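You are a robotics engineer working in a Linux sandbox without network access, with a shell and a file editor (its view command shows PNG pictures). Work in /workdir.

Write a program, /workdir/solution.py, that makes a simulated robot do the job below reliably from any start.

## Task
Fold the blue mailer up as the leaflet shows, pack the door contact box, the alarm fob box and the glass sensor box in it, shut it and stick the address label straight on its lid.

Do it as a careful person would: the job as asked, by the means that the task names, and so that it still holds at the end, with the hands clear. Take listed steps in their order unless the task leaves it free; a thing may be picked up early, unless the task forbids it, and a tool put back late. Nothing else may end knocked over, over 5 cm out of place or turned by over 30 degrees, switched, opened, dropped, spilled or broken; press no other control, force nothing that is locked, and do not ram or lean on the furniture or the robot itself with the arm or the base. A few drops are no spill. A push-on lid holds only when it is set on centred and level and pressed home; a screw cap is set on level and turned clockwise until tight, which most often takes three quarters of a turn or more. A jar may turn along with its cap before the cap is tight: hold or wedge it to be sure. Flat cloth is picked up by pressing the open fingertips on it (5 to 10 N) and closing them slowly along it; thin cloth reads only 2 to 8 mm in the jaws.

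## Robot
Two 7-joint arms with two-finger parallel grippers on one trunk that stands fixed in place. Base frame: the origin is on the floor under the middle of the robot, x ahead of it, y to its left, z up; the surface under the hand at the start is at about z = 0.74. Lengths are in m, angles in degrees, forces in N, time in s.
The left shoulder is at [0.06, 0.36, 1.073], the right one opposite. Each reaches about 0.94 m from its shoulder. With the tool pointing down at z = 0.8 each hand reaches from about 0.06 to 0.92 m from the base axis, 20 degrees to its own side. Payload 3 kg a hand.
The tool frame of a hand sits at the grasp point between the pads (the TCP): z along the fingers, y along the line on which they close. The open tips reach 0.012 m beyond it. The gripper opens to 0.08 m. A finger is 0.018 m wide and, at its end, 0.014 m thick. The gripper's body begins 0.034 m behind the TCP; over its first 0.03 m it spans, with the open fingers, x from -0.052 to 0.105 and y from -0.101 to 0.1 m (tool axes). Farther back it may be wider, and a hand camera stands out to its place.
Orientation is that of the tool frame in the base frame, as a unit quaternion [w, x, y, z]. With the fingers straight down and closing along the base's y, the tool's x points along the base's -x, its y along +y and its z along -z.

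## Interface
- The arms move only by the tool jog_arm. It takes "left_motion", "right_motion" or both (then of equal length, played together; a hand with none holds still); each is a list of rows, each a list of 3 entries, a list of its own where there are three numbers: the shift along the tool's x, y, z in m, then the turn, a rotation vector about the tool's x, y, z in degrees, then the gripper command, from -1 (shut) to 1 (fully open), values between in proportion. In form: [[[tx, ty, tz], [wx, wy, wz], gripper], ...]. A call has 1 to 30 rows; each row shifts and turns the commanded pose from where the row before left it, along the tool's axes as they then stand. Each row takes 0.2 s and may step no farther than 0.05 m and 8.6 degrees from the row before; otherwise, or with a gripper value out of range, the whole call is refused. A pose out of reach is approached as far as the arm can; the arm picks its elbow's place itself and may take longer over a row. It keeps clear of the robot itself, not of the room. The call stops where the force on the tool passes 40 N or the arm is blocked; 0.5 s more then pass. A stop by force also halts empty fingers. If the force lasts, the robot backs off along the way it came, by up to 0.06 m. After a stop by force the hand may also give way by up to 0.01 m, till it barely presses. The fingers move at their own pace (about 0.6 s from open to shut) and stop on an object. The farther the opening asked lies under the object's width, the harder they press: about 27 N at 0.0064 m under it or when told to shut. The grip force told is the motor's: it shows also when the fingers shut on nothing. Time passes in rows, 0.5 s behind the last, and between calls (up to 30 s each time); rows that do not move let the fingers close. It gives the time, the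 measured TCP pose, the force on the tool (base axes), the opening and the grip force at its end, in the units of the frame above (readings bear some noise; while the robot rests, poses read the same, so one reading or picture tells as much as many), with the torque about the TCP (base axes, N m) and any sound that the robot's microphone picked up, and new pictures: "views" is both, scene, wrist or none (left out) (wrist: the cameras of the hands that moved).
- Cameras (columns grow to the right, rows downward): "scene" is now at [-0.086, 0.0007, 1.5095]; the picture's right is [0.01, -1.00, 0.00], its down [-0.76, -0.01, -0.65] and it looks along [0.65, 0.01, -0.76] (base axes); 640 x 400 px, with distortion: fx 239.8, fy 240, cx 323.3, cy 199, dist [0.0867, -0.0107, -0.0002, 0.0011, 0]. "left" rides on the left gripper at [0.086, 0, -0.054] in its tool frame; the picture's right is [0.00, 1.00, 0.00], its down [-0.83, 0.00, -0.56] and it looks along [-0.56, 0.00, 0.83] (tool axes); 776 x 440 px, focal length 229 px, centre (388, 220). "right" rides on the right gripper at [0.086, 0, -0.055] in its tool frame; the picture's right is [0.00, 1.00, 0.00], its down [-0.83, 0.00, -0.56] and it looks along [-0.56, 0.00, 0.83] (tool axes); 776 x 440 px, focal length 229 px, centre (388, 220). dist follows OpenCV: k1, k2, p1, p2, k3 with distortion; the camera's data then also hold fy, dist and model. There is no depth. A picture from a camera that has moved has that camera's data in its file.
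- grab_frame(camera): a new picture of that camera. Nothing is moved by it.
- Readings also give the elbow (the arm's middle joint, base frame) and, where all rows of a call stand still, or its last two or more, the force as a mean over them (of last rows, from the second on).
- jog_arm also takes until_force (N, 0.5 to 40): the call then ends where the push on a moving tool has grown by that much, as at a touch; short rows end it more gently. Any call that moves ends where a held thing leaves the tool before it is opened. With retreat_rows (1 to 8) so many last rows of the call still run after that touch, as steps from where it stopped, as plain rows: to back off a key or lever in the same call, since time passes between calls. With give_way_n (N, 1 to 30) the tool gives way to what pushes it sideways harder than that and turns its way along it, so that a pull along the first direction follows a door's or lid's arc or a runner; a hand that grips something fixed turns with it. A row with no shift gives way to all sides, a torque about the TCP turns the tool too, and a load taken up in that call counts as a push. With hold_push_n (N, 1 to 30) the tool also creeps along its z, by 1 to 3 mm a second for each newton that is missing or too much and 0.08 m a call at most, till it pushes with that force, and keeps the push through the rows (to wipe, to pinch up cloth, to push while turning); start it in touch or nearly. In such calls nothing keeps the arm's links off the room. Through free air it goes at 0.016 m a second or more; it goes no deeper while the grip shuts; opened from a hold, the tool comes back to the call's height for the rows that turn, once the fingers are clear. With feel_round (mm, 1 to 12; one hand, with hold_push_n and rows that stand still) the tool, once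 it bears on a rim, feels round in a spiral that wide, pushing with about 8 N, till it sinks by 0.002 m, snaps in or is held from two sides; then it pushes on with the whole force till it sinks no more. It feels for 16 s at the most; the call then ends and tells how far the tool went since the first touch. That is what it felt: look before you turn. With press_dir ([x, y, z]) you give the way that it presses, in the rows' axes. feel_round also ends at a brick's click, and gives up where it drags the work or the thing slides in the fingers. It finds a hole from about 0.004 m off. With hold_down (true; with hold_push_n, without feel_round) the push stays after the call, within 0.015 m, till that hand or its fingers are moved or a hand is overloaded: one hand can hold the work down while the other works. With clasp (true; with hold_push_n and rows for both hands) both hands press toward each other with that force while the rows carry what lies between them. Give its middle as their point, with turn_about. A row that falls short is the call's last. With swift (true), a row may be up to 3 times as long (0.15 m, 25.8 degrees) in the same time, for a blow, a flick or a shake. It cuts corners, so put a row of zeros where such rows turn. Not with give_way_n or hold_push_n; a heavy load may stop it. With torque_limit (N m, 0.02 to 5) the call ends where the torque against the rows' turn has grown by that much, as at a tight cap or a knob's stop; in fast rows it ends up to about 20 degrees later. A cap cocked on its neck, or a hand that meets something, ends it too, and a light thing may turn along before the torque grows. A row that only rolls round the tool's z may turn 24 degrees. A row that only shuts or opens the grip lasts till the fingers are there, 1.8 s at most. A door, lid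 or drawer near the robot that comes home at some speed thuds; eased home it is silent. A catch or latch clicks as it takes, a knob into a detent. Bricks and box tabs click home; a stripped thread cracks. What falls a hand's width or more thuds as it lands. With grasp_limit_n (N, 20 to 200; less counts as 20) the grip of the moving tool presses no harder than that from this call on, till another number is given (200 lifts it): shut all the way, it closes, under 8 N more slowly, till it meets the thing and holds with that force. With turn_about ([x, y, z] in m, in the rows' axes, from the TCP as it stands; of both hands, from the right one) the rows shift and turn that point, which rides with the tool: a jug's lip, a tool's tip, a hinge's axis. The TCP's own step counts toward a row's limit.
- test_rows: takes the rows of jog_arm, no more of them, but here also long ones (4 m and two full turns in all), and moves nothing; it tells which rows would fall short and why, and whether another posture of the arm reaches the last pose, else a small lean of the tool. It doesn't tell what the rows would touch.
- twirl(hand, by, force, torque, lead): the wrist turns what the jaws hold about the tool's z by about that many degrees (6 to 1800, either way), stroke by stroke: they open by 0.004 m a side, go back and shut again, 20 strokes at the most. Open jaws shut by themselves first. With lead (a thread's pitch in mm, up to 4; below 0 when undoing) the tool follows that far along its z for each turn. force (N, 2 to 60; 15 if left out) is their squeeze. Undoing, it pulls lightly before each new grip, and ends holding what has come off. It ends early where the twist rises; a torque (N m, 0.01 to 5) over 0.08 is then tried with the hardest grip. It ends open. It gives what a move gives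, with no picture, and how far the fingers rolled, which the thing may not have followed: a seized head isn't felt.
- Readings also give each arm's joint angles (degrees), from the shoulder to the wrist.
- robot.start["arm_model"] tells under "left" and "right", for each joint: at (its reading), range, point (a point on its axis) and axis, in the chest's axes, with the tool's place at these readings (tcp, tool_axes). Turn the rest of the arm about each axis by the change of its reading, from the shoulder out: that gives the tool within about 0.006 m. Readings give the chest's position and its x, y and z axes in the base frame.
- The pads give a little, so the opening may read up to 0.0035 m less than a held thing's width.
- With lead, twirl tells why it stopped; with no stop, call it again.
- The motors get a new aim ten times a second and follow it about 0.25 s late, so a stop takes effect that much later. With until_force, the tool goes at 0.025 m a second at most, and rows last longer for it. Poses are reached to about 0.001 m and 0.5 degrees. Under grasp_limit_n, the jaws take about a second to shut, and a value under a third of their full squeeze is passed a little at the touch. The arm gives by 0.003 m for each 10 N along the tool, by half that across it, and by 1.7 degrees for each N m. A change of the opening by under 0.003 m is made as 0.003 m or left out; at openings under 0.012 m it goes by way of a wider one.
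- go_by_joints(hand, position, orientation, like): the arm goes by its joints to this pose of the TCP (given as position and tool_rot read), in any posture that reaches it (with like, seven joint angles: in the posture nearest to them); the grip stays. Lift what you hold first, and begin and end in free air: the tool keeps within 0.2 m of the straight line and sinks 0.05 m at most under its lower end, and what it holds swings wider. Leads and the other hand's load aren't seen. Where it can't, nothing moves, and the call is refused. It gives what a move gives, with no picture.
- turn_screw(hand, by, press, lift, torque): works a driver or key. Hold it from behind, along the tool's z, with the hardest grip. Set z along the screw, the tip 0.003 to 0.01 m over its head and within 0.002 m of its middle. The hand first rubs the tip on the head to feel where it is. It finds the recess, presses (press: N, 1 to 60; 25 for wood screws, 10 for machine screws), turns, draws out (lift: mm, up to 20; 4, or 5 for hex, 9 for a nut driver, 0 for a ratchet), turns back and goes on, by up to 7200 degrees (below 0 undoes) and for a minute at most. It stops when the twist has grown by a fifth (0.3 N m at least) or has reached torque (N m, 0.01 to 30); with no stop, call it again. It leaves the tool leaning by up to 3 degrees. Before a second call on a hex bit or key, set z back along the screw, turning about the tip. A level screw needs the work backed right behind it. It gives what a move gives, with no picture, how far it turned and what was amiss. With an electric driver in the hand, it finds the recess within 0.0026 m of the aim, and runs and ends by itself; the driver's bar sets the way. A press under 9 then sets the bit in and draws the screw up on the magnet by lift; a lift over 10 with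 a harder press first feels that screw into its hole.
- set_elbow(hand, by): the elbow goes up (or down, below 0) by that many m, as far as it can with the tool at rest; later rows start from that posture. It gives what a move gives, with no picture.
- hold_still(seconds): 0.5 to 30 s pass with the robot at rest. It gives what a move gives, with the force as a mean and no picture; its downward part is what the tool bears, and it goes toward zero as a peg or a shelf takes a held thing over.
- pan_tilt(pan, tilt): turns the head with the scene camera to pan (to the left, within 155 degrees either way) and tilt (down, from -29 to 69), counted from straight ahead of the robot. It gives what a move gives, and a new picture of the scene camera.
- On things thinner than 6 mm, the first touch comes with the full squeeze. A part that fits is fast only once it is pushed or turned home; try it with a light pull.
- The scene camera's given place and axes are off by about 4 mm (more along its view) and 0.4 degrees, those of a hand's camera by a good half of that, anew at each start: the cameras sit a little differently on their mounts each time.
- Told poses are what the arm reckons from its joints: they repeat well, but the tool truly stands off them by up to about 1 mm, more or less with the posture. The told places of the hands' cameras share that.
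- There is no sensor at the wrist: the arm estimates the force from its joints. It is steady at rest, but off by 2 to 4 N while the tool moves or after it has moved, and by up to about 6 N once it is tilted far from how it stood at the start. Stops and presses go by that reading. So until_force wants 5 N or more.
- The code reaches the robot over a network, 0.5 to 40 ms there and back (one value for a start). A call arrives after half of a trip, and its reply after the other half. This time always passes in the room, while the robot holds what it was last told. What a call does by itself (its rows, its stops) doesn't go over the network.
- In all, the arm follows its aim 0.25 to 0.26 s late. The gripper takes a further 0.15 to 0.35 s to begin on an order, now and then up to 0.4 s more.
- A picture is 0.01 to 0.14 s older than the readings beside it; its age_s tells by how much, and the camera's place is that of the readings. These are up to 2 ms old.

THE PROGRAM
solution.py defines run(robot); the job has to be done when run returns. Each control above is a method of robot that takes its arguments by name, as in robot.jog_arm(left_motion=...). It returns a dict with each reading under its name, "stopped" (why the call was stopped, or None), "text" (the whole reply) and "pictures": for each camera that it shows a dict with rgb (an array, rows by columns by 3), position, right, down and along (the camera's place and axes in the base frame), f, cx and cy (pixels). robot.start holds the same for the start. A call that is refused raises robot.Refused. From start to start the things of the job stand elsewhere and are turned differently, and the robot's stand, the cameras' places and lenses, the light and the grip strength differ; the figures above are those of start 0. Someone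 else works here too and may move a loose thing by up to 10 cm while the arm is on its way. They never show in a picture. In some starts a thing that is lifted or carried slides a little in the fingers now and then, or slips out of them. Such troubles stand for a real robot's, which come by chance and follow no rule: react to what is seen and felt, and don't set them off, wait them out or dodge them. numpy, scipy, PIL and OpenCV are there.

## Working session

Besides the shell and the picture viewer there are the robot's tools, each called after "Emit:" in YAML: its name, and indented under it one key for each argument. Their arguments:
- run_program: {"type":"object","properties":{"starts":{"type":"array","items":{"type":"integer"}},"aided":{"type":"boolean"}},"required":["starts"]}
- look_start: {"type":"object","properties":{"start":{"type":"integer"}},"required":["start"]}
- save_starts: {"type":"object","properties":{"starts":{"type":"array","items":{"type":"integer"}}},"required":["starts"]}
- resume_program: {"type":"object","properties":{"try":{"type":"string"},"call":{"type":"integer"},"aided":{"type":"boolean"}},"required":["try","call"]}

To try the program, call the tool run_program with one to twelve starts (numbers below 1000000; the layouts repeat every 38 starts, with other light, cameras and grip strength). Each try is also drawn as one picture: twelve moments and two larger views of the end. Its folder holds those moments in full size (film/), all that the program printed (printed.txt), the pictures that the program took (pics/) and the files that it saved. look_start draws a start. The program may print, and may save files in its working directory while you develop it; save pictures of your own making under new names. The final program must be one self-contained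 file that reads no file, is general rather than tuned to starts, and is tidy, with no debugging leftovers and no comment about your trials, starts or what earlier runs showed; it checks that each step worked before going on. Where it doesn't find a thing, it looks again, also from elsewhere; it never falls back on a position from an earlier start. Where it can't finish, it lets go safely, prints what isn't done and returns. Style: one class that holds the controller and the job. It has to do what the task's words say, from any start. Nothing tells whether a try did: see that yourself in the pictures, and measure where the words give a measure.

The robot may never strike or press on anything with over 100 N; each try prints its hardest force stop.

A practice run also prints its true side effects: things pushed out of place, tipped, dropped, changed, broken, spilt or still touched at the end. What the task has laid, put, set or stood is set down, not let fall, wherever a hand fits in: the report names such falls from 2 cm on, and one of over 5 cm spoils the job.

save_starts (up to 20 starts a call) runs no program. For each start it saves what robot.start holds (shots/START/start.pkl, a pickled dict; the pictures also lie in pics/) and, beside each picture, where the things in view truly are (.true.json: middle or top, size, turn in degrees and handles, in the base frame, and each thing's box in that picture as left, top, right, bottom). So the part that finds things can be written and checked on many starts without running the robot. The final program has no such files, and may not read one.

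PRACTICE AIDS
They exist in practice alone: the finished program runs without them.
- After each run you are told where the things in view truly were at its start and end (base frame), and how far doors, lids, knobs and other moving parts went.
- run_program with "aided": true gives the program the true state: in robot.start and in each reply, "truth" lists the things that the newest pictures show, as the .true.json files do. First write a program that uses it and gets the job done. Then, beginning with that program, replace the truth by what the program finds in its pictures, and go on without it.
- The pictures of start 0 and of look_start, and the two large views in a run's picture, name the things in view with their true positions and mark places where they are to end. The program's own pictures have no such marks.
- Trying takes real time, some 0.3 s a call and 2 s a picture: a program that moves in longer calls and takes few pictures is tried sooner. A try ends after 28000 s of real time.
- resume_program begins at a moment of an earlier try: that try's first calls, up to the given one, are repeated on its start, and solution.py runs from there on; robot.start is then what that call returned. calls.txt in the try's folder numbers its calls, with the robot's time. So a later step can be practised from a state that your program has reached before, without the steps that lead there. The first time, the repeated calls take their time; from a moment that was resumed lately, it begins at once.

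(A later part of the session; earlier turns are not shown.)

```bash
cd /workdir; sed -n 850,1279p sol.py
```

```text
        self.move([self.wing_grip(*angles) for start, end in zip(stations, stations[1:])
                   for angles in np.linspace(start, end, 2 + int(np.abs(vec(*end) - start).max() / 3))[1:]])

    def take_wing(self):
        """Pinches the wing, which is first lifted if the lid lies flat. Gives the angles that it is held at."""
        back, lid = self.angle("back"), self.angle("lid")
        if back + lid > 22:
            held = back, lid, np.interp(back + lid, [22, 55], [50, 0])
            position, rot, gap = self.wing_grip(*held, 80)
            self.move([(position - depth * rot[:, 2], rot, gap) for depth in (80, 0)])
        else:
            held = 0, 0, 60
            self.pin("lid", 25, [(-100, 199, 140), (-62, 199, 70), (-62, 199, 11)], ry(-15) @ ALONG_FAR, 0)
            if self.angle("wing+") < 17:
                self.peel((144.5, 199), (-1, 0), ACROSS, 62)
                self.leave(self.near, 35, 0, 0)
            else:
                self.move(self.at((175, 199, 130), ACROSS))
            rot, pad = ry(-60) @ rz(20) @ ry(90) @ ACROSS, (0, -40, 12)
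            under = [self.at(on_panel({"wing+": a}, "wing+", 82 + r, 207), rot, 80, pad)
                     for a, r in zip(np.linspace(17, 60, 12), np.linspace(54, 39, 12))]
            self.move([self.at((165, 207, 40), rot, 80, pad), self.at((152, 207, 14), rot, 80, pad)] + under)
        self.move(self.wing_grip(*held, 12), step=5)
        self.grip(self.near, 0)
        if not 1 < self.width(self.near) < 6:
            raise Trouble("the wing is not between the fingers")
        return held

    def pin_side(self):
        """Pins the mailer on the far side: the end of the flat side wall, or the top of the finished one."""
        if self.named("outer-") in self.locked:
            self.pin("wall", 26, [(-140, -24, 130), (-93, -24, 81)], ry(-26) @ ALONG_FAR, 32)
        else:
            self.pin("side", 20, [(-225, 0, 200), (-225, 0, 11)], ry(12) @ ALONG_FAR, 50)

    def raise_back(self):
        """Swings the lid up by its wing, and with it the back wall."""
        held = self.take_wing()
        if held[0] < 25:
            self.pin("base", 25, [(-60, 10, 170), (-20, 5, 100), (-20, 5, 14)], rx(-14) @ ACROSS, 0)
            self.swing(held, (30, 0, 48), (55, 0, 35), (30, 0, 40))
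            held = 30, 0, 40
        self.pin_side()
        # The lid is bent back before the ears drag on the side walls, so that its crease does not resist as well.
        self.swing(held, (85, 0, 5), (122, -52, -12), (133, -66, -12))
        for back in range(136, 152, 3):
            held = back, np.interp(back, [133, 157], [-66, -50]), -15
            self.move(self.wing_grip(*held), step=2)
            if np.linalg.norm(self.force(self.near)) > 30:
                break
        self.wait(3)
        self.swing(held, (110, -25, -25), (95, 0, -25), (86, -18, -8))
        self.grip(self.near, 40)
        self.withdraw(self.near, 70)

    def ear_finger(self, wall, angle):
        """The near hand with one finger against the outside of an ear."""
        if wall == "front":
            rot = ry(np.interp(angle, [75, 130], [22, 0])) @ ACROSS
            y, gap, tip, half = -59 - np.interp(angle, [75, 130], [14, 30]), 0, TIP, (9, 14, 0)
            upright = np.interp(angle, [60, 100, 160], [92, 86, 76])
        else:
            swing = np.interp(angle, [12, 95], [1, 0])
            rot = ry(39 * swing) @ rx(np.interp(angle, [12, 95, 160], [0, 12, 16])) @ rz(90 * swing) @ ACROSS
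            gap = np.interp(angle, [20, 85], [80, 18])
            y, tip, half = 59 + 38, (0, -gap / 2 - 7, 12), (9, 7, 0)
            upright = np.interp(angle, [100, 160], [82, 68])
        angles = {wall: self.locked.get(wall, upright), wall + " ear+": angle}
        outward = -folded(angles, wall + " ear+")[0][:, 2]
        reach = np.interp(angle, [0, 90], [46, 42])
        return self.at(on_panel(angles, wall + " ear+", 90 + reach, y, -np.abs(outward @ rot) @ half), rot, gap, tip)

    def fold_ear(self, wall):
        self.pin_side()
        ear = self.angle(wall + " ear+")
        first, last = max(ear - 30, 0), (152 if self.locked else 160) - 3 * (wall == "front")
        position, rot, gap = self.ear_finger(wall, first)
        beyond = 15 + 55 * sin(max(-ear, 0)) + 66 * max(cos(self.angle(wall)), 0)
        position += self.axes[:, 1] * (beyond if wall == "back" else -beyond)
        outside = [(self.at((240, 30, 200), ACROSS)[0], rot, gap)] if wall == "back" else []
        self.move(outside + [(position - depth * rot[:, 2], rot, gap) for depth in (70, 0)])
        self.move([self.ear_finger(wall, a) for a in [first, *sweep(first, last, 6)]])
        self.wait(2)
        self.move([self.ear_finger(wall, a) for a in sweep(last, 90, 8)])
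        self.move([self.by(self.near, 12, -5, 0), self.by(self.near, 12, -20, 60)])

    def upright(self, wall):
        """Stands a wall up again by pressing on the top edge of its ear."""
        def finger(angle, above):
            angles = {wall: angle, wall + " ear+": self.angle(wall + " ear+")}
            edge = on_panel(angles, wall + " ear+", 124, -126 if wall == "front" else 126, 1.5)
            return self.at(edge + (0, 0, above), rx(0 if wall == "front" else 15) @ ACROSS, 0)

        self.pin_side()
        first = self.angle(wall)
        self.move([finger(first, above) for above in (100, 25, 5)])
        self.move([finger(a, -1) for a in sweep(first, 92, 2)], until_force=6)
        self.leave(self.near, 0, 0, 25)

    def roll_side(self):
        """Rolls the side wall up and over the ears."""
        def toe(x, z, lean, gap=0):
            return self.at((x, 0, z), ry(lean) @ ACROSS, gap, (0, gap / 2 + 14, 12))

        def straddle(outer, reach, lean, gap):
            return self.at(on_panel({"outer+": outer}, "outer+", 93.2 + reach, 0), ry(lean) @ ACROSS, gap, (0, -gap / 2, 12))

        self.pin_side()
        if self.angle("outer+") > 25:
            self.move([toe(200, 170, 35, 45), toe(175, 84, 35, 45)])
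        else:
            if self.angle("outer+") + self.angle("top+") + self.angle("inner+") > 14:
                self.move([toe(262, 130, 26), toe(255, 9, 26), toe(226, 11, 26), toe(205, 45, 26)])
            else:
                self.peel((241, 0), (-1, 0), ACROSS, 75)
                x, _, z = self.where(self.near, (0, 14, 12))
                self.move(toe(x, z - 1, 26), step=3)
            self.move([toe(182, 56, 26), toe(165, 50, 24), toe(171, 22, 17)], step=4)
            self.move([toe(93.2 + 80 * cos(a), 1.5 + 80 * sin(a), 17) for a in sweep(15, 72, 3)])
        self.bear(12)  # so lightly that the mailer can slide to the middle of the closing fingers
        self.move([toe(110, 84, 35, 45), straddle(60, 57, 48, 58), straddle(75, 54, 42, 62), straddle(88, 50, 30, 62),
                   straddle(88, 46, 22, 56), straddle(88, 42, 15, 48), straddle(89, 34, 5, 32), straddle(90, 31, 0, 18)], step=4)
        self.latch()
        self.grip(self.near, 30)
        self.move(self.at((89.8, 0, 100), ACROSS))

    def latch(self):
        """Straddling the rolled wall, creases its top with the palm, then squeezes it and presses the tabs home."""
        def press(x, first, gap):
            self.move(self.at((x, 0, 27), ACROSS, first), step=0.6)
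            for z in range(25, 12, -1):
                self.move([self.at((x, 0, z), ACROSS, gap)] * 2, step=0.6)
                if self.clicks >= clicks + 2 or np.linalg.norm(self.force(self.near)) > 33.5:
                    break
            self.wait(2)
            self.move([self.at((x, 0, 31), ACROSS, gap)] * 2)

        clicks = self.clicks
        self.move([self.at((89.8, 0, 33), ACROSS, 8)] * 5)
        for _ in range(3):
            self.move([self.at((83.5, 0, 33), ACROSS, 24)] * 4)
            press(83.5, 24, 33)
            self.move([self.at((89.8, 0, 31), ACROSS, 8.5)] * 6, step=2)
            press(89.8, 8.5, 8.5)
            if self.clicks > clicks:
                return
        raise Trouble("the tabs do not click into their slots")

    # ------------------------------------------------------------------ packing

    def approach(self, name, tint, faces, guess, reach, turns, arrive):
        """Finds a thing and lets the near hand arrive over it; a close look from there must confirm the place."""
        pose = self.find(self.near, name, tint, faces, guess, reach, turns, 2.5)
        for _ in range(TRIES):
            self.frame = before = pose
            arrive()
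            view = self.view(self.near)
            self.frame = pose = self.find(self.near, name, tint, faces, before, 110, 40, 2.5, [view])
            if np.linalg.norm((pose - before)[:2]) < 15 and self.aim[self.near][0][2] < TABLE + 280:
                return view
        raise Trouble(name + " does not stay in sight")

    def pack(self):
        self.side = -1
        self.unpin()
        self.look()
        for name in GOODS:
            self.achieve("pack the " + name, lambda: self.is_packed(name), lambda: self.load(name))

    def covered(self, tint, height):
        """How many square mm of a level plane between the mailer's walls are seen in a tint."""
        grid = placed(self.mailer, np.stack(np.meshgrid(np.arange(-78, 79, 2), np.arange(-50, 51, 2), height), -1)[:, :, 0])
        return max(4 * sample(tinted(view, tint) * (1 - tinted(view, "blue")), project(view, grid)).sum() for view in self.views)

    def is_packed(self, name):
        width, length, height, tint, _ = GOODS[name]
        return not self.holding and self.covered(tint, 3 + height) > 0.55 * width * length

    def load(self, name):
        if not self.holding:
            self.make_room(*BOX_ROOM, at_tray=PICKING)
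            self.pick(name)
        self.put(name)

    def check_grip(self, name):
        if abs(self.width(self.near) - GOODS[name][0] + 1.5) > 4:
            self.holding = None
            raise Trouble(f"the {name} is not in the hand")

    def crowding(self, name, view):
        """How far a box should slide along X to leave room for a finger between it and those that are packed later."""
        names, half, shift = list(GOODS), GOODS[name][0] / 2, 0
        for other in names[names.index(name) + 1:]:
            pose = locate([view], GOODS[other][3], in_tray(other), self.frame, 110, 40, 2.5)
            if pose is not None:
                gap = distance_to(placed(pose, border(*GOODS[other][:2])), self.frame, (-half, half, -18, 6))
                if gap > -3:
                    shift += max(32 - gap, 0) * np.sign(self.axes[:2, 0] @ (self.frame - pose)[:2])
        return shift

    def pick(self, name):
        """Takes a box by the upper half of its long sides. If another one is in the way, it is first slid clear."""
        width, _, height, tint, _ = GOODS[name]
        for _ in range(TRIES):
            view = self.approach("the " + name, tint, in_tray(name), vec(*self.tray[:2], SQUARE - 20), 200, 90,
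                                 lambda: self.move(self.at((0, 40, 120), ACROSS, 80)))
            shift = self.crowding(name, view)
            if abs(shift) < 6:
                break
            self.move([self.at((0, 0, z), ACROSS, 0) for z in (80, 40)])
            self.feel(self.near, self.at((0, 0, TRAY_FLOOR + height + 3), ACROSS))
            self.push(self.near, 7, (0, 0, -1), [(0, 0, 0)] * 8 + [(shift / 16, 0, 0)] * 16)
            self.leave(self.near, 0, 0, 90)
        self.move([self.at((0, -6, z), ACROSS, width + 20) for z in (60, 32)])
        self.feel(self.near, self.at((0, -6, 13), ACROSS))
        self.grip(self.near, 0, grasp_limit_n=20)
        self.holding, self.taken_at = self.near, self.aim[self.near]
        self.check_grip(name)
        self.move(self.at((0, -6, 110), ACROSS))
        self.check_grip(name)

    def put(self, name):
        """Lowers the held box into the mailer. Beside a wall the hand leans inward, to reach down to the floor."""
        width, *_, x = GOODS[name]
        lean = -15 * np.sign(x) if abs(x) > 20 else 0
        rot, low = ry(lean) @ ACROSS, 19 if lean else 29.5
        self.frame = self.mailer
        self.move([self.at((260, -25, 115), ACROSS), self.at((0, -15, 115), ACROSS)])
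        self.check_grip(name)
        self.look()
        self.move(self.at((0.7 * x, -2, 92), rot))
        self.move([self.at((x, -2, z), rot) for z in (50, low)], step=4, until_force=7)
        if self.where(self.near)[2] > low + 24:
            raise Trouble(f"the {name} has met something on its way down")
        self.holding = None
        self.grip(self.near, width + 5)
        self.move([self.at((0.7 * x, -2, 85), rot), self.at((0, -15, 150), ACROSS)], grasp_limit_n=200)

    # ------------------------------------------------------------------ shutting

    def shut(self):
        for self.side in (1, -1):
            self.crease(self.fold_wing, 78, {"wing+": 89, "lid": -22}, RIGHT_ROOM)
        self.crease(self.bend_flap, 42, {"flap": 55, "lid": -30})
        self.achieve("tuck the flap in", lambda: self.angle("lid") > 55 and self.angle("flap") > 82, self.tuck, SHUT)
        self.crease(self.press_lid, 87, SHUT)

    def fold_wing(self):
        """Squeezes a wing toward the lid, with one finger on its outside and the other one behind the lid."""
        def around(angle):
            rot, normal = rz(18) @ ry(90) @ ACROSS, vec(sin(angle), 0, -cos(angle))
            tip = on_panel({"wing+": angle}, "wing+", 82 + np.interp(angle, [90, 155], [46, 35]), 202)
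            tip += normal * (np.abs(normal @ rot) @ (9, 7, 0))
            gap = 62 if angle < 100 else tip[2] - 7 + np.interp(angle, [100, 135], [20, 0])
            return self.on({"back": 88, "lid": self.angle("lid")}, "lid", tip, rot, gap, (0, gap / 2 + 7, 12))

        # One finger pins the front wall, while the end of the hand's body keeps the lid from tipping forward.
        self.pin("front", 22, [(-34, -110, 150), (-34, -95, 88), (-34, -59, 78)], ALONG_FAR, 52, (0, -33, 12))
        first = self.angle("wing+") - 22
        position, rot, gap = around(first)
        self.move([(position - 25 * rot[:, 2] + (0, 0, 70), rot, gap), (position, rot, gap)])
        self.move([around(a) for a in sweep(first, 156, 6)])
        self.wait(2)
        self.move([around(a) for a in sweep(156, 75, 8)])
        self.move(self.by(self.near, 60, 0, 20))
        self.unpin()

    def pin_corner(self):
        """Presses on the outer edge of the far wall, leaning out of the way of the lid and its wing."""
        self.pin("corner", 26, [(-165, -40, 150), (-94.5, -40, 80)], ry(-42) @ ALONG_FAR, 6)

    def bend_flap(self):
        """Breaks the flap's crease; while the lid leans back, its own crease takes the moment."""
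        def grip(lid, flap, gap=0, y=288):
            return self.on({"back": 88, "lid": lid, "flap": flap}, "flap", (40, y, 1.5), rx(-90) @ ALONG, gap, TCP)

        self.pin_corner()
        lid, flap = self.angle("lid"), self.angle("flap")
        self.move([self.at((120, 130, 330), ALONG, 60)] + [grip(lid, flap, 60, y) for y in (350, 288)])
        self.grip(self.near, 0)
        if not 1 < self.width(self.near) < 6:
            raise Trouble("the flap is not between the fingers")
        self.move([grip(np.interp(a, [flap, 90], [lid, -68]), a) for a in sweep(flap, 110, 5)])
        self.wait(2)
        self.move([grip(np.interp(a, [53, 110], [-20, -68]), a) for a in sweep(110, 53, 4)])
        self.grip(self.near, 50)
        self.move([grip(-20, 53, 50, 350), self.at((120, 40, 310), ALONG)])

    def astride(self, slope, flap, gap=None):
        """The near hand with its front finger on the flap; without a gap, the other finger just touches the lid."""
        angles = {"back": 90, "lid": 90 - slope, "flap": flap}
        rot = rx(np.interp(slope, [23, 62, 120], [27, -12, -30]))
        into_flap, into_lid = (folded(angles, panel)[0][:, 2] for panel in ("flap", "lid"))
        tip = 14 * (rot[:, 1] @ into_flap < 0)  # at first it is the outer edge of the fingertip that touches
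        touch = on_panel(angles, "flap", 25, 244.6 + 31 + tip) + tip * rot[:, 1]
        if gap is None:
            gap = (on_panel(angles, "lid", 25, 244.6) - touch) @ into_lid / (rot[:, 1] @ into_lid)
        return self.at(touch, rot @ ALONG, gap, (0, -np.sign(ALONG[1, 1]) * gap / 2, 12))

    def tuck(self):
        """Brings the lid down with the flap held under it, and lets the flap spring out behind the front wall.

        The flap is folded no farther than it has to be, for it is its spring that keeps the lid shut.
        """
        def on_lid(slope, lean, gap):
            touch = on_panel({"back": 90, "lid": 90 - slope}, "lid", 25, 244.6 - 40)
            return self.at(touch, rx(lean) @ ALONG, gap, (0, np.sign(ALONG[1, 1]) * gap / 2, 12))

        self.pin_corner()
        slope, first = 92 - self.angle("lid"), self.angle("flap") - 18
        position, rot, gap = self.astride(slope, first, 56)
        self.move([(position - depth * rot[:, 2], rot, gap) for depth in (35, 0)])
        self.move([self.astride(slope, a, 56) for a in sweep(first, 118, 6)])
        self.move([self.astride(a, 118, 56) for a in sweep(slope, 62, 5)])
        self.move([self.astride(62, 118, gap) for gap in (52, 52, 48, 48, 44, 44, None, None)])
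        self.move([self.astride(a, 118) for a in sweep(62, 23, 3)])
        self.move([on_lid(23, lean, gap) for lean, gap in ((25, 44), (23, 49), (20, 55), (17, 62), (14, 70), (12, 78))], step=2)
        self.move([on_lid(a, 6 + a / 4, 78) for a in sweep(23, 4, 2)])
        self.move(on_lid(-2, 6, 78), step=1, until_force=15)
        self.wait(2)
        self.move(self.by(self.near, 0, 0, 6), step=0.5)
        self.leave(self.near, 0, 0, 70)
        self.unpin()

    def press(self, x, y, rot, gap):
        """Presses on the lid where it should be when it is shut, and lets go so slowly that it does not jump up."""
        self.move([self.at((x, y, z), rot, gap) for z in (LID_HEIGHT + 20 + 100 * cos(self.angle("lid")), LID_HEIGHT + 6)], step=20)
        self.move([self.at((x, y, LID_HEIGHT - 3.5), rot, gap)] * 3, step=2)
        self.wait(1)
        self.move(self.at((x, y, LID_HEIGHT + 3), rot, gap), step=0.4)
        self.move(self.at((x, y, LID_HEIGHT + 20), rot, gap))

    def press_lid(self):
        self.press(0, -35, ACROSS, 30)

    # ------------------------------------------------------------------ labelling

    def label(self):
        self.side = 1
        self.achieve("stick the label on", self.is_labelled, self.stick_label)
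        for gap in (0, 32, 64):
            self.press(0, 0, ALONG, gap)
        self.look(SHUT)
        self.crease(self.press_lid, 87, SHUT)
        self.look()
        label = locate(self.views, "white", [rectangle(*LABEL, LID_HEIGHT)], self.mailer, 50, 30, 2.5)
        if label is None or abs(label[2] - self.mailer[2]) > 8:
            raise Trouble("the label does not lie straight on the lid")

    def is_labelled(self):
        return not self.holding and self.covered("white", LID_HEIGHT) > 0.4 * LABEL[0] * LABEL[1]

    def pad(self, y, z, gap, lean=35):
        """The near hand, leaning toward the robot, with the inner edge of its front fingertip at this place."""
        return self.at((0, y, z), rx(lean) @ ALONG, gap, (0, -np.sign(ALONG[1, 1]) * gap / 2, 12))

    def take_label(self):
        """Lifts the end that overhangs the feeder, pinches it and peels the label off."""
        def arrive():
            # Only with its wrist flipped can the arm lean the hand this far toward its own shoulder.
            if self.now[self.near + "_joint angles"][4] > -60:
                self.swing_arm(self.near, self.pad(max(-60, 560 - self.frame[0]), 230, 80), POSTURE_FLIPPED)
            self.move(self.pad(-60, 140, 80))

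        guess = vec(*placed(self.feeder, (0, -FEEDER_Y, 0))[:2], self.feeder[2])
        self.approach("the label", "white", [rectangle(*LABEL, LABEL_HEIGHT)], guess, 130, 40, arrive)
        self.move([self.pad(-66, 100, 48), self.pad(-55, 61, 48), self.pad(-36, 61, 48)])
        self.move([self.pad(-35, 70, 44), self.pad(-32, 82, 40), self.pad(-26, 92, 36)], step=3)
        self.move([self.pad(-26, 92, gap) for gap in (30, 24, 18, 12, 6, 0, 0, 0)])
        self.holding, self.taken_at = self.near, self.aim[self.near]
        self.move([self.pad(-22, 104, 0), self.pad(-10, 132, 0), self.pad(10, 170, 0)], step=4)
        self.move(self.by(self.near, -70, 0, 0))
        view = self.view(self.near)
        if sample(tinted(view, "white"), project(view, placed(self.frame, rectangle(30, 30, LABEL_HEIGHT, 15))[None])).mean() > 0.5:
            self.holding = None
            raise Trouble("the label is still on the feeder")

    def stick_label(self):
        """Lays the label down from its free end. The rear finger holds it there while the front one peels off its glue."""
        def laying(slope):
            return self.pad(45 - 59.5 * cos(slope) - 20 * sin(35), LID_HEIGHT + 59.5 * sin(slope) + 20 * cos(35), 0)

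        def heel(y, z, gap):
            return self.at((0, y, z), rx(-10) @ ALONG, gap, (0, np.sign(ALONG[1, 1]) * (gap / 2 + 14), 12))

        if not self.holding:
            self.take_label()
        self.look()
        self.pin_corner()
        self.move([self.pad(0, 175, 0)])
        self.move([laying(slope) for slope in [57, *sweep(57, 0, 4)]], step=5)
        self.holding = None
        y, z = self.where(self.near)[1:]
        self.move([self.pad(y, z, gap) for gap in (6, 12, 18, 24, 32, 40)])
        self.move([self.pad(y, z, 40, lean) for lean in sweep(35, -10, 4)])
        self.move(heel(y + 53, LID_HEIGHT - 3.5, 40), step=1)
        self.move([heel(y + 53, LID_HEIGHT - 3.5, gap) for gap in [*sweep(40, 80, 3), 80, 80]])
        self.move([self.by(self.near, 0, -8, 8), self.by(self.near, 0, -20, 70)], step=10)
        self.park(self.near)
        self.unpin()

    # ------------------------------------------------------------------ the job

    def run(self):
        steps = [("find the things", self.survey), ("fold the mailer", self.fold), ("pack the boxes", self.pack),
                 ("shut the mailer", self.shut), ("label the lid", self.label)]
        for index, (_, step) in enumerate(steps):
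            try:
                step()
            except Trouble as trouble:
                print(f"Stopped: {trouble}. Not done: " + ", ".join(goal for goal, _ in steps[index:]))
                self.give_up()
                return
        print("The mailer is folded, packed, shut and labelled.")

    def give_up(self):
        """Puts back what a hand still holds and takes both hands away."""
        try:
            if self.holding:
                hand, (position, rot) = self.holding, self.taken_at
                self.go(hand, [self.by(hand, 0, 0, 100), (position + (0, 0, 150), rot, None), (position + (0, 0, 25), rot, None)])
                self.go(hand, (position, rot, None), step=4, until_force=7)
                self.holding = None
            self.back_off()
        except Trouble as trouble:
            print("The hands could not get clear:", trouble)


def run(robot):
    Packer(robot).run()
```

Emit:
run_program:
  starts: [1038,1046,1040,1052,1059,1047,1050,1037,1043,1051,1062,1030]

```text
start 1038: the program ran to its end; ended at 1203 s after 501 calls; force stops 2, the hardest at 40 N; side effects: none; picture: runs/076_start1038/film.png
truly, at the start (base frame, m): blue mailer middle [0.468, -0.073, 0.741], turned -90.0 degrees; door contact box middle [0.514, 0.309, 0.753], turned 4.0 degrees; blue mailer inside top [0.472, -0.073, 0.743], turned -90.0 degrees; alarm fob box middle [0.505, 0.387, 0.752], turned 7.0 degrees; glass sensor box middle [0.496, 0.464, 0.753], turned 10.0 degrees; address label middle [0.395, -0.405, 0.815], turned -70.0 degrees; blue mailer right back ear middle [0.561, -0.19, 0.741], turned to 0.0 degrees (shut 90.0, open 0.0); blue mailer right lid wing middle [0.655, -0.182, 0.741], turned to 0.0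 degrees (shut 90.0, open 0.0); blue mailer back wall middle [0.563, -0.074, 0.741], turned to -0.0 degrees (shut 90.0, open 0.0); blue mailer lid middle [0.656, -0.074, 0.741], turned to -0.0 degrees (shut 90.0, open 0.0); blue mailer right outer wall middle [0.468, -0.202, 0.741], turned to -0.0 degrees (shut 90.0, open 0.0); blue mailer right wall top middle [0.468, -0.241, 0.741], turned to 0.0 degrees (shut 90.0, open 0.0); yellow pick tray middle [0.505, 0.387, 0.746], turned 7.0 degrees; blue mailer right inner wall middle [0.467, -0.28, 0.741], turned to 0.0 degrees (shut 90.0, open 0.0); blue mailer left inner wall middle [0.469, 0.133, 0.741], turned to 0.0 degrees (shut 90.0, open 0.0); blue mailer tuck flap middle [0.745, -0.074, 0.741], turned to -0.0 degrees (shut 90.0, open 0.0)
truly, at the end (base frame, m): address label middle [0.395, -0.405, 0.815], turned -70.0 degrees; blue mailer left wall top middle [0.446, 0.173, 0.813], turned to 79.2 degrees (shut 90.0, open 0.0); blue mailer right wall top middle [0.444, -0.008, 0.813], turned to 79.1 degrees (shut 90.0, open 0.0); blue mailer left lid wing middle [0.447, 0.165, 0.784], turned to 89.2 degrees (shut 90.0, open 0.0); blue mailer right lid wing middle [0.446, 0.0, 0.784], turned to 89.2 degrees (shut 90.0, open 0.0); blue mailer left outer wall middle [0.446, 0.176, 0.777], turned to 89.7 degrees (shut 90.0, open 0.0); blue mailer left inner wall middle [0.446, 0.169, 0.779], turned to 100.1 degrees (shut 90.0, open 0.0); blue mailer right outer wall middle [0.444, -0.011, 0.777], turned to 89.7 degrees (shut 90.0, open 0.0); blue mailer right inner wall middle [0.444, -0.004, 0.779], turned to 100.2 degrees (shut 90.0, open 0.0); blue mailer lid middle [0.445, 0.083, 0.81], turned to 91.3 degrees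 (shut 90.0, open 0.0); blue mailer back wall middle [0.503, 0.082, 0.777], turned to 91.0 degrees (shut 90.0, open 0.0); blue mailer front wall middle [0.386, 0.083, 0.777], turned to 89.3 degrees (shut 90.0, open 0.0); yellow pick tray middle [0.505, 0.387, 0.746], turned 7.0 degrees; label feeder middle [0.43, -0.391, 0.777], turned -70.0 degrees
truly, parts that move: blue mailer right back ear turns from 90 (shut) to 0 (open) degrees: 0 at the start, -23.4 to 151.3 on the way, 89.5 at the end; blue mailer right lid wing turns from 90 (shut) to 0 (open) degrees: 0 at the start, -0.1 to 156.8 on the way, 89.2 at the end; blue mailer back wall turns from 90 (shut) to 0 (open) degrees: -0 at the start, -0 to 91 on the way, 91 at the end; blue mailer lid turns from 90 (shut) to 0 (open) degrees: -0 at the start, -67.8 to 91.3 on the way, 91.3 at the end; blue mailer right outer wall turns from 90 (shut) to 0 (open) degrees: -0 at the start, -5.2 to 90.4 on the way, 89.7 at the end; blue mailer right wall top turns from 90 (shut) to 0 (open) degrees: 0 at the start, -0.4 to 91.4 on the way, 79.1 at the end; blue mailer right inner wall turns from 90 (shut) to 0 (open) degrees: 0 at the start, -0.3 to 133.4 on the way, 100.2 at the end; blue mailer left inner wall turns from 90 (shut) to 0 (open) degrees: 0 at the start, 0 to 124.2 on the way, 100.1 at the end
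Could not make room at this try: stopped in row 26 (left hand): the force on the tool passed its limit at 40 N (the readings are from after the stop); the commanded pose is now the measured one
Could not fold the crease outer+ at this try: stopped in row 4 (left hand): the force on the tool passed its limit at 40 N (the readings are from after the stop); the commanded pose is now the measured one
Could not pack the glass sensor box at this try: a finger has met something
Could not stick the label on at this try: stopped in row 5 (right hand): the arm was blocked (arm near the robot's body); the commanded pose is now the measured one
Could not stick the label on at this try: stopped in row 9 (right hand): the arm was blocked (arm near the robot's body); the commanded pose is now the measured one
Could not stick the label on at this try: a pose is out of reach
Could not stick the label on at this try: a pose is out of reach
Stopped: could not stick the label on. Not done: label the lid

start 1046: the program ran to its end; ended at 446 s after 163 calls; force stops 2, the hardest at 40 N; side effects: none; picture: runs/076_start1046/film.png
truly, at the start (base frame, m): blue mailer middle [0.535, 0.03, 0.741], turned -110.0 degrees; door contact box middle [0.527, 0.359, 0.753], turned 14.0 degrees; blue mailer inside top [0.539, 0.029, 0.743], turned -110.0 degrees; alarm fob box middle [0.504, 0.434, 0.752], turned 17.0 degrees; glass sensor box middle [0.481, 0.508, 0.753], turned 20.0 degrees; address label middle [0.562, -0.26, 0.815], turned -107.0 degrees; blue mailer right outer wall middle [0.492, -0.091, 0.741], turned to -0.0 degrees (shut 90.0, open 0.0); yellow pick tray middle [0.504, 0.434, 0.746], turned 17.0 degrees; blue mailer right back ear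 middle [0.584, -0.111, 0.741], turned to 0.0 degrees (shut 90.0, open 0.0); blue mailer back wall middle [0.625, -0.002, 0.741], turned to -0.0 degrees (shut 90.0, open 0.0); blue mailer right wall top middle [0.479, -0.128, 0.741], turned to 0.0 degrees (shut 90.0, open 0.0); blue mailer right front ear middle [0.408, -0.048, 0.741], turned to -0.0 degrees (shut 90.0, open 0.0); blue mailer front wall middle [0.447, 0.062, 0.741], turned to 0.0 degrees (shut 90.0, open 0.0); blue mailer right inner wall middle [0.466, -0.164, 0.741], turned to 0.0 degrees (shut 90.0, open 0.0); blue mailer right lid wing middle [0.675, -0.135, 0.741], turned to 0.0 degrees (shut 90.0, open 0.0); blue mailer left front ear middle [0.487, 0.171, 0.741], turned to -0.0 degrees (shut 90.0, open 0.0)
truly, at the end (base frame, m): blue mailer middle [0.453, 0.012, 0.759], turned -88.0 degrees; door contact box middle [0.527, 0.359, 0.753], turned 14.0 degrees; blue mailer inside top [0.457, 0.012, 0.76], turned -88.0 degrees; alarm fob box middle [0.504, 0.434, 0.752], turned 17.0 degrees; glass sensor box middle [0.481, 0.508, 0.753], turned 20.0 degrees; address label middle [0.562, -0.26, 0.815], turned -106.0 degrees; blue mailer right front ear middle [0.402, -0.106, 0.812], turned to -12.0 degrees (shut 90.0, open 0.0); blue mailer left front ear middle [0.393, 0.126, 0.812], turned to -12.0 degrees (shut 90.0, open 0.0); blue mailer front wall middle [0.403, 0.01, 0.812], turned to 83.7 degrees (shut 90.0, open 0.0); blue mailer right wall top middle [0.459, -0.155, 0.759], turned to -0.4 degrees (shut 90.0, open 0.0); blue mailer left wall top middle [0.446, 0.18, 0.759], turned to -0.0 degrees (shut 90.0, open 0.0); blue mailer right outer wall middle [0.458, -0.117, 0.759], turned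 to 0.0 degrees (shut 90.0, open 0.0); blue mailer left outer wall middle [0.448, 0.141, 0.759], turned to 0.0 degrees (shut 90.0, open 0.0); blue mailer left inner wall middle [0.445, 0.218, 0.759], turned to -0.0 degrees (shut 90.0, open 0.0); blue mailer right inner wall middle [0.461, -0.194, 0.759], turned to -0.4 degrees (shut 90.0, open 0.0); blue mailer left back ear middle [0.538, 0.132, 0.742], turned to 0.0 degrees (shut 90.0, open 0.0)
truly, parts that move: blue mailer right outer wall turns from 90 (shut) to 0 (open) degrees: -0 at the start, -0 to 0.4 on the way, 0 at the end; blue mailer right back ear turns from 90 (shut) to 0 (open) degrees: 0 at the start, 0 to 0.2 on the way, 0.2 at the end; blue mailer back wall turns from 90 (shut) to 0 (open) degrees: -0 at the start, -0 to 41.1 on the way, 17.2 at the end; blue mailer right wall top turns from 90 (shut) to 0 (open) degrees: 0 at the start, -0.7 to 0 on the way, -0.4 at the end; blue mailer right front ear turns from 90 (shut) to 0 (open) degrees: -0 at the start, -27.9 to -0 on the way, -12 at the end; blue mailer front wall turns from 90 (shut) to 0 (open) degrees: 0 at the start, 0 to 147.3 on the way, 83.7 at the end; blue mailer right inner wall turns from 90 (shut) to 0 (open) degrees: 0 at the start, -0.5 to 0 on the way, -0.4 at the end; blue mailer right lid wing turns from 90 (shut) to 0 (open) degrees: 0 at the start, 0 to 0.2 on the way, 0.2 at the end
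Could not fold the crease back at this try: a finger has met something
Could not fold the crease back at this try: stopped in row 2 (right hand): the force on the tool passed its limit at 40 N (the readings are from after the stop); the commanded pose is now the measured one
Could not fold the crease back at this try: stopped in row 15 (right hand): the force on the tool passed its limit at 40 N (the readings are from after the stop); the commanded pose is now the measured one
Could not fold the crease back at this try: a finger has met something
Stopped: could not fold the crease back. Not done: fold the mailer, pack the boxes, shut the mailer, label the lid

start 1040: the program ran to its end; ended at 1262 s after 522 calls; force stops 1, the hardest at 40 N; side effects: none; picture: runs/076_start1040/film.png
truly, at the start (base frame, m): blue mailer middle [0.558, -0.049, 0.741], turned -60.0 degrees; door contact box middle [0.498, 0.456, 0.753], turned -162.0 degrees; blue mailer inside top [0.561, -0.047, 0.743], turned -60.0 degrees; alarm fob box middle [0.527, 0.383, 0.752], turned -159.0 degrees; glass sensor box middle [0.555, 0.311, 0.753], turned -156.0 degrees; address label middle [0.593, -0.39, 0.815], turned -85.0 degrees; blue mailer front wall middle [0.476, -0.096, 0.741], turned to 0.0 degrees (shut 90.0, open 0.0); yellow pick tray middle [0.527, 0.383, 0.746], turned -159.0 degrees; blue mailer right front ear middle [0.536, -0.196, 0.741], turned to -0.0 degrees (shut 90.0, open 0.0); blue mailer left front ear middle [0.418, 0.005, 0.741], turned to -0.0 degrees (shut 90.0, open 0.0); blue mailer right outer wall middle [0.623, -0.16, 0.741], turned to -0.0 degrees (shut 90.0, open 0.0); blue mailer left outer wall middle [0.492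, 0.063, 0.741], turned to -0.0 degrees (shut 90.0, open 0.0); blue mailer back wall middle [0.639, -0.001, 0.741], turned to -0.0 degrees (shut 90.0, open 0.0); blue mailer right wall top middle [0.643, -0.193, 0.741], turned to 0.0 degrees (shut 90.0, open 0.0); blue mailer right back ear middle [0.697, -0.102, 0.741], turned to 0.0 degrees (shut 90.0, open 0.0); blue mailer left wall top middle [0.473, 0.096, 0.741], turned to 0.0 degrees (shut 90.0, open 0.0)
truly, at the end (base frame, m): address label middle [0.463, 0.038, 0.812], turned -92.0 degrees; blue mailer right wall top middle [0.464, -0.053, 0.813], turned to 79.9 degrees (shut 90.0, open 0.0); blue mailer left wall top middle [0.464, 0.127, 0.813], turned to 79.4 degrees (shut 90.0, open 0.0); blue mailer right lid wing middle [0.466, -0.045, 0.784], turned to 89.2 degrees (shut 90.0, open 0.0); blue mailer left lid wing middle [0.466, 0.118, 0.784], turned to 91.3 degrees (shut 90.0, open 0.0); blue mailer right outer wall middle [0.464, -0.057, 0.777], turned to 89.7 degrees (shut 90.0, open 0.0); blue mailer right inner wall middle [0.464, -0.049, 0.779], turned to 99.4 degrees (shut 90.0, open 0.0); blue mailer left outer wall middle [0.464, 0.13, 0.777], turned to 89.7 degrees (shut 90.0, open 0.0); blue mailer left inner wall middle [0.464, 0.123, 0.779], turned to 99.9 degrees (shut 90.0, open 0.0); blue mailer lid middle [0.465, 0.037, 0.81], turned to 91.5 degrees (shut 90.0, open 0.0); blue mailer back wall middle [0.523, 0.037, 0.777], turned to 90.8 degrees (shut 90.0, open 0.0); blue mailer front wall middle [0.405, 0.037, 0.777], turned to 89.4 degrees (shut 90.0, open 0.0); yellow pick tray middle [0.526, 0.385, 0.746], turned -159.0 degrees; label feeder middle [0.631, -0.387, 0.777],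 turned -85.0 degrees
truly, parts that move: blue mailer front wall turns from 90 (shut) to 0 (open) degrees: 0 at the start, 0 to 149.4 on the way, 89.4 at the end; blue mailer right front ear turns from 90 (shut) to 0 (open) degrees: -0 at the start, -37.1 to 153.1 on the way, 89.5 at the end; blue mailer left front ear turns from 90 (shut) to 0 (open) degrees: -0 at the start, -37.1 to 162.5 on the way, 89.6 at the end; blue mailer right outer wall turns from 90 (shut) to 0 (open) degrees: -0 at the start, -4.7 to 90.4 on the way, 89.7 at the end; blue mailer left outer wall turns from 90 (shut) to 0 (open) degrees: -0 at the start, -0 to 90.7 on the way, 89.7 at the end; blue mailer back wall turns from 90 (shut) to 0 (open) degrees: -0 at the start, -0 to 90.9 on the way, 90.8 at the end; blue mailer right wall top turns from 90 (shut) to 0 (open) degrees: 0 at the start, -0.1 to 91.3 on the way, 79.9 at the end; blue mailer right back ear turns from 90 (shut) to 0 (open) degrees: 0 at the start, -27.8 to 154.1 on the way, 89.5 at the end
Could not fold the crease front at this try: a pose is out of reach
Could not fold the crease front at this try: stopped in row 24 (right hand): the arm was blocked (hand on something outside); the commanded pose is now the measured one
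Could not fold the crease outer+ at this try: stopped in row 30 (left hand): the force on the tool passed its limit at 40 N (the readings are from after the stop); the commanded pose is now the measured one
The mailer is folded, packed, shut and labelled.

start 1052: the program ran to its end; ended at 1261 s after 511 calls; force stops 3, the hardest at 44 N; side effects: none; picture: runs/076_start1052/film.png
truly, at the start (base frame, m): blue mailer middle [0.452, 0.01, 0.741], turned -133.0 degrees; door contact box middle [0.549, 0.334, 0.753], turned 68.0 degrees; blue mailer inside top [0.454, 0.007, 0.743], turned -133.0 degrees; alarm fob box middle [0.475, 0.359, 0.752], turned 71.0 degrees; glass sensor box middle [0.401, 0.383, 0.753], turned 75.0 degrees; address label middle [0.515, -0.412, 0.815], turned -66.0 degrees; yellow pick tray middle [0.475, 0.359, 0.746], turned 71.0 degrees; blue mailer back wall middle [0.521, -0.055, 0.741], turned to -0.0 degrees (shut 90.0, open 0.0); blue mailer right back ear middle [0.44, -0.139, 0.741], turned to 0.0 degrees (shut 90.0, open 0.0); blue mailer right outer wall middle [0.363, -0.084, 0.741], turned to -0.0 degrees (shut 90.0, open 0.0); blue mailer lid middle [0.588, -0.118, 0.741], turned to -0.0 degrees (shut 90.0, open 0.0); blue mailer left back ear middle [0.599, 0.031, 0.741], turned to 0.0 degrees (shut 90.0, open 0.0); blue mailer right lid wing middle [0.514, -0.197, 0.741], turned to 0.0 degrees (shut 90.0, open 0.0); blue mailer right wall top middle [0.337, -0.112, 0.741], turned to 0.0 degrees (shut 90.0, open 0.0); blue mailer front wall middle [0.383, 0.074, 0.741], turned to 0.0 degrees (shut 90.0, open 0.0); blue mailer left outer wall middle [0.54, 0.104, 0.741], turned to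 -0.0 degrees (shut 90.0, open 0.0)
truly, at the end (base frame, m): address label middle [0.467, 0.08, 0.812], turned -89.0 degrees; blue mailer left wall top middle [0.468, 0.172, 0.813], turned to 79.7 degrees (shut 90.0, open 0.0); blue mailer right wall top middle [0.473, -0.008, 0.813], turned to 79.1 degrees (shut 90.0, open 0.0); blue mailer left lid wing middle [0.47, 0.165, 0.784], turned to 89.2 degrees (shut 90.0, open 0.0); blue mailer right lid wing middle [0.475, 0.0, 0.784], turned to 89.2 degrees (shut 90.0, open 0.0); blue mailer left outer wall middle [0.468, 0.176, 0.777], turned to 89.7 degrees (shut 90.0, open 0.0); blue mailer left inner wall middle [0.468, 0.169, 0.779], turned to 99.6 degrees (shut 90.0, open 0.0); blue mailer right outer wall middle [0.473, -0.011, 0.777], turned to 89.7 degrees (shut 90.0, open 0.0); blue mailer right inner wall middle [0.473, -0.004, 0.779], turned to 100.2 degrees (shut 90.0, open 0.0); blue mailer lid middle [0.471, 0.082, 0.81], turned to 91.5 degrees (shut 90.0, open 0.0); blue mailer back wall middle [0.529, 0.084, 0.777], turned to 90.8 degrees (shut 90.0, open 0.0); blue mailer front wall middle [0.411, 0.08, 0.777], turned to 89.4 degrees (shut 90.0, open 0.0); yellow pick tray middle [0.475, 0.359, 0.746], turned 71.0 degrees; label feeder middle [0.55, -0.397, 0.777], turned -66.0 degrees
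truly, parts that move: blue mailer back wall turns from 90 (shut) to 0 (open) degrees: -0 at the start, -0 to 91.1 on the way, 90.8 at the end; blue mailer right back ear turns from 90 (shut) to 0 (open) degrees: 0 at the start, -30.3 to 153.7 on the way, 89.5 at the end; blue mailer right outer wall turns from 90 (shut) to 0 (open) degrees: -0 at the start, -2.7 to 90.4 on the way, 89.7 at the end; blue mailer lid turns from 90 (shut) to 0 (open) degrees: -0 at the start, -68.7 to 91.5 on the way, 91.5 at the end; blue mailer left back ear turns from 90 (shut) to 0 (open) degrees: 0 at the start, -30.3 to 156.1 on the way, 89.5 at the end; blue mailer right lid wing turns from 90 (shut) to 0 (open) degrees: 0 at the start, -0.1 to 157.7 on the way, 89.2 at the end; blue mailer right wall top turns from 90 (shut) to 0 (open) degrees: 0 at the start, -0.3 to 91.4 on the way, 79.1 at the end; blue mailer front wall turns from 90 (shut) to 0 (open) degrees: 0 at the start, 0 to 146.9 on the way, 89.4 at the end
Could not fold the crease back at this try: stopped in row 2 (right hand): the force on the tool passed its limit at 40 N (the readings are from after the stop); the commanded pose is now the measured one
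Could not fold the crease outer+ at this try: stopped in row 28 (left hand): the force on the tool passed its limit at 40 N (the readings are from after the stop); the commanded pose is now the measured one
Could not stick the label on at this try: stopped in row 6 (left hand): the force on the tool passed its limit at 44 N (the readings are from after the stop); the commanded pose is now the measured one
The mailer is folded, packed, shut and labelled.

start 1059: the program ran to its end; ended at 737 s after 277 calls; force stops 2, the hardest at 40 N; side effects: none; picture: runs/076_start1059/film.png
truly, at the start (base frame, m): blue mailer middle [0.545, 0.042, 0.741], turned -57.0 degrees; door contact box middle [0.686, 0.409, 0.753], turned 75.0 degrees; blue mailer inside top [0.548, 0.044, 0.743], turned -57.0 degrees; alarm fob box middle [0.61, 0.425, 0.752], turned 78.0 degrees; glass sensor box middle [0.534, 0.441, 0.753], turned 81.0 degrees; address label middle [0.618, -0.263, 0.815], turned -104.0 degrees; blue mailer right front ear middle [0.53, -0.107, 0.741], turned to -0.0 degrees (shut 90.0, open 0.0); blue mailer right outer wall middle [0.615, -0.067, 0.741], turned to -0.0 degrees (shut 90.0, open 0.0); blue mailer right wall top middle [0.636, -0.099, 0.741], turned to 0.0 degrees (shut 90.0, open 0.0); blue mailer front wall middle [0.465, -0.01, 0.741], turned to 0.0 degrees (shut 90.0, open 0.0); blue mailer right inner wall middle [0.657, -0.131, 0.741], turned to 0.0 degrees (shut 90.0, open 0.0); label feeder middle [0.655, -0.272, 0.777], turned -104.0 degrees; blue mailer right back ear middle [0.686, -0.006, 0.741], turned to 0.0 degrees (shut 90.0, open 0.0); blue mailer back wall middle [0.624, 0.093, 0.741], turned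 to -0.0 degrees (shut 90.0, open 0.0); yellow pick tray middle [0.61, 0.425, 0.746], turned 78.0 degrees; blue mailer left front ear middle [0.403, 0.089, 0.741], turned to -0.0 degrees (shut 90.0, open 0.0)
truly, at the end (base frame, m): blue mailer middle [0.456, 0.011, 0.741], turned -92.0 degrees; door contact box middle [0.689, 0.408, 0.753], turned 75.0 degrees; blue mailer inside top [0.46, 0.011, 0.743], turned -92.0 degrees; alarm fob box middle [0.61, 0.425, 0.752], turned 78.0 degrees; glass sensor box middle [0.534, 0.441, 0.753], turned 81.0 degrees; address label middle [0.618, -0.263, 0.815], turned -104.0 degrees; blue mailer right lid wing middle [0.535, -0.1, 0.866], turned to 0.3 degrees (shut 90.0, open 0.0); blue mailer left lid wing middle [0.544, 0.117, 0.865], turned to -4.3 degrees (shut 90.0, open 0.0); blue mailer tuck flap middle [0.572, 0.008, 0.948], turned to 0.1 degrees (shut 90.0, open 0.0); blue mailer right inner wall middle [0.453, -0.106, 0.823], turned to 71.8 degrees (shut 90.0, open 0.0); blue mailer left wall top middle [0.459, 0.101, 0.813], turned to 78.6 degrees (shut 90.0, open 0.0); blue mailer lid middle [0.539, 0.009, 0.866], turned to -20.6 degrees (shut 90.0, open 0.0); blue mailer right wall top middle [0.452, -0.131, 0.797], turned to 20.3 degrees (shut 90.0, open 0.0); blue mailer left inner wall middle [0.459, 0.097, 0.779], turned to 100.7 degrees (shut 90.0, open 0.0); blue mailer left outer wall middle [0.459, 0.104, 0.777], turned to 89.7 degrees (shut 90.0, open 0.0); blue mailer left back ear middle [0.492, 0.1, 0.776], turned to 89.5 degrees (shut 90.0, open 0.0)
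truly, parts that move: blue mailer right front ear turns from 90 (shut) to 0 (open) degrees: -0 at the start, -27.9 to 152.8 on the way, 86.5 at the end; blue mailer right outer wall turns from 90 (shut) to 0 (open) degrees: -0 at the start, -2 to 90.4 on the way, 47.6 at the end; blue mailer right wall top turns from 90 (shut) to 0 (open) degrees: 0 at the start, -0.2 to 46.7 on the way, 20.3 at the end; blue mailer front wall turns from 90 (shut) to 0 (open) degrees: 0 at the start, 0 to 147.2 on the way, 90 at the end; blue mailer right inner wall turns from 90 (shut) to 0 (open) degrees: 0 at the start, 0 to 128.9 on the way, 71.8 at the end; blue mailer right back ear turns from 90 (shut) to 0 (open) degrees: 0 at the start, -27.6 to 153.5 on the way, 85.7 at the end; blue mailer back wall turns from 90 (shut) to 0 (open) degrees: -0 at the start, -0 to 89.7 on the way, 88.5 at the end; blue mailer left front ear turns from 90 (shut) to 0 (open) degrees: -0 at the start, -27.9 to 166.6 on the way, 89.5 at the end
Could not fold the crease back at this try: stopped in row 3 (right hand): the force on the tool passed its limit at 40 N (the readings are from after the stop); the commanded pose is now the measured one
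Could not fold the crease outer+ at this try: stopped in row 2 (left hand): the force on the tool passed its limit at 40 N (the readings are from after the stop); the commanded pose is now the measured one
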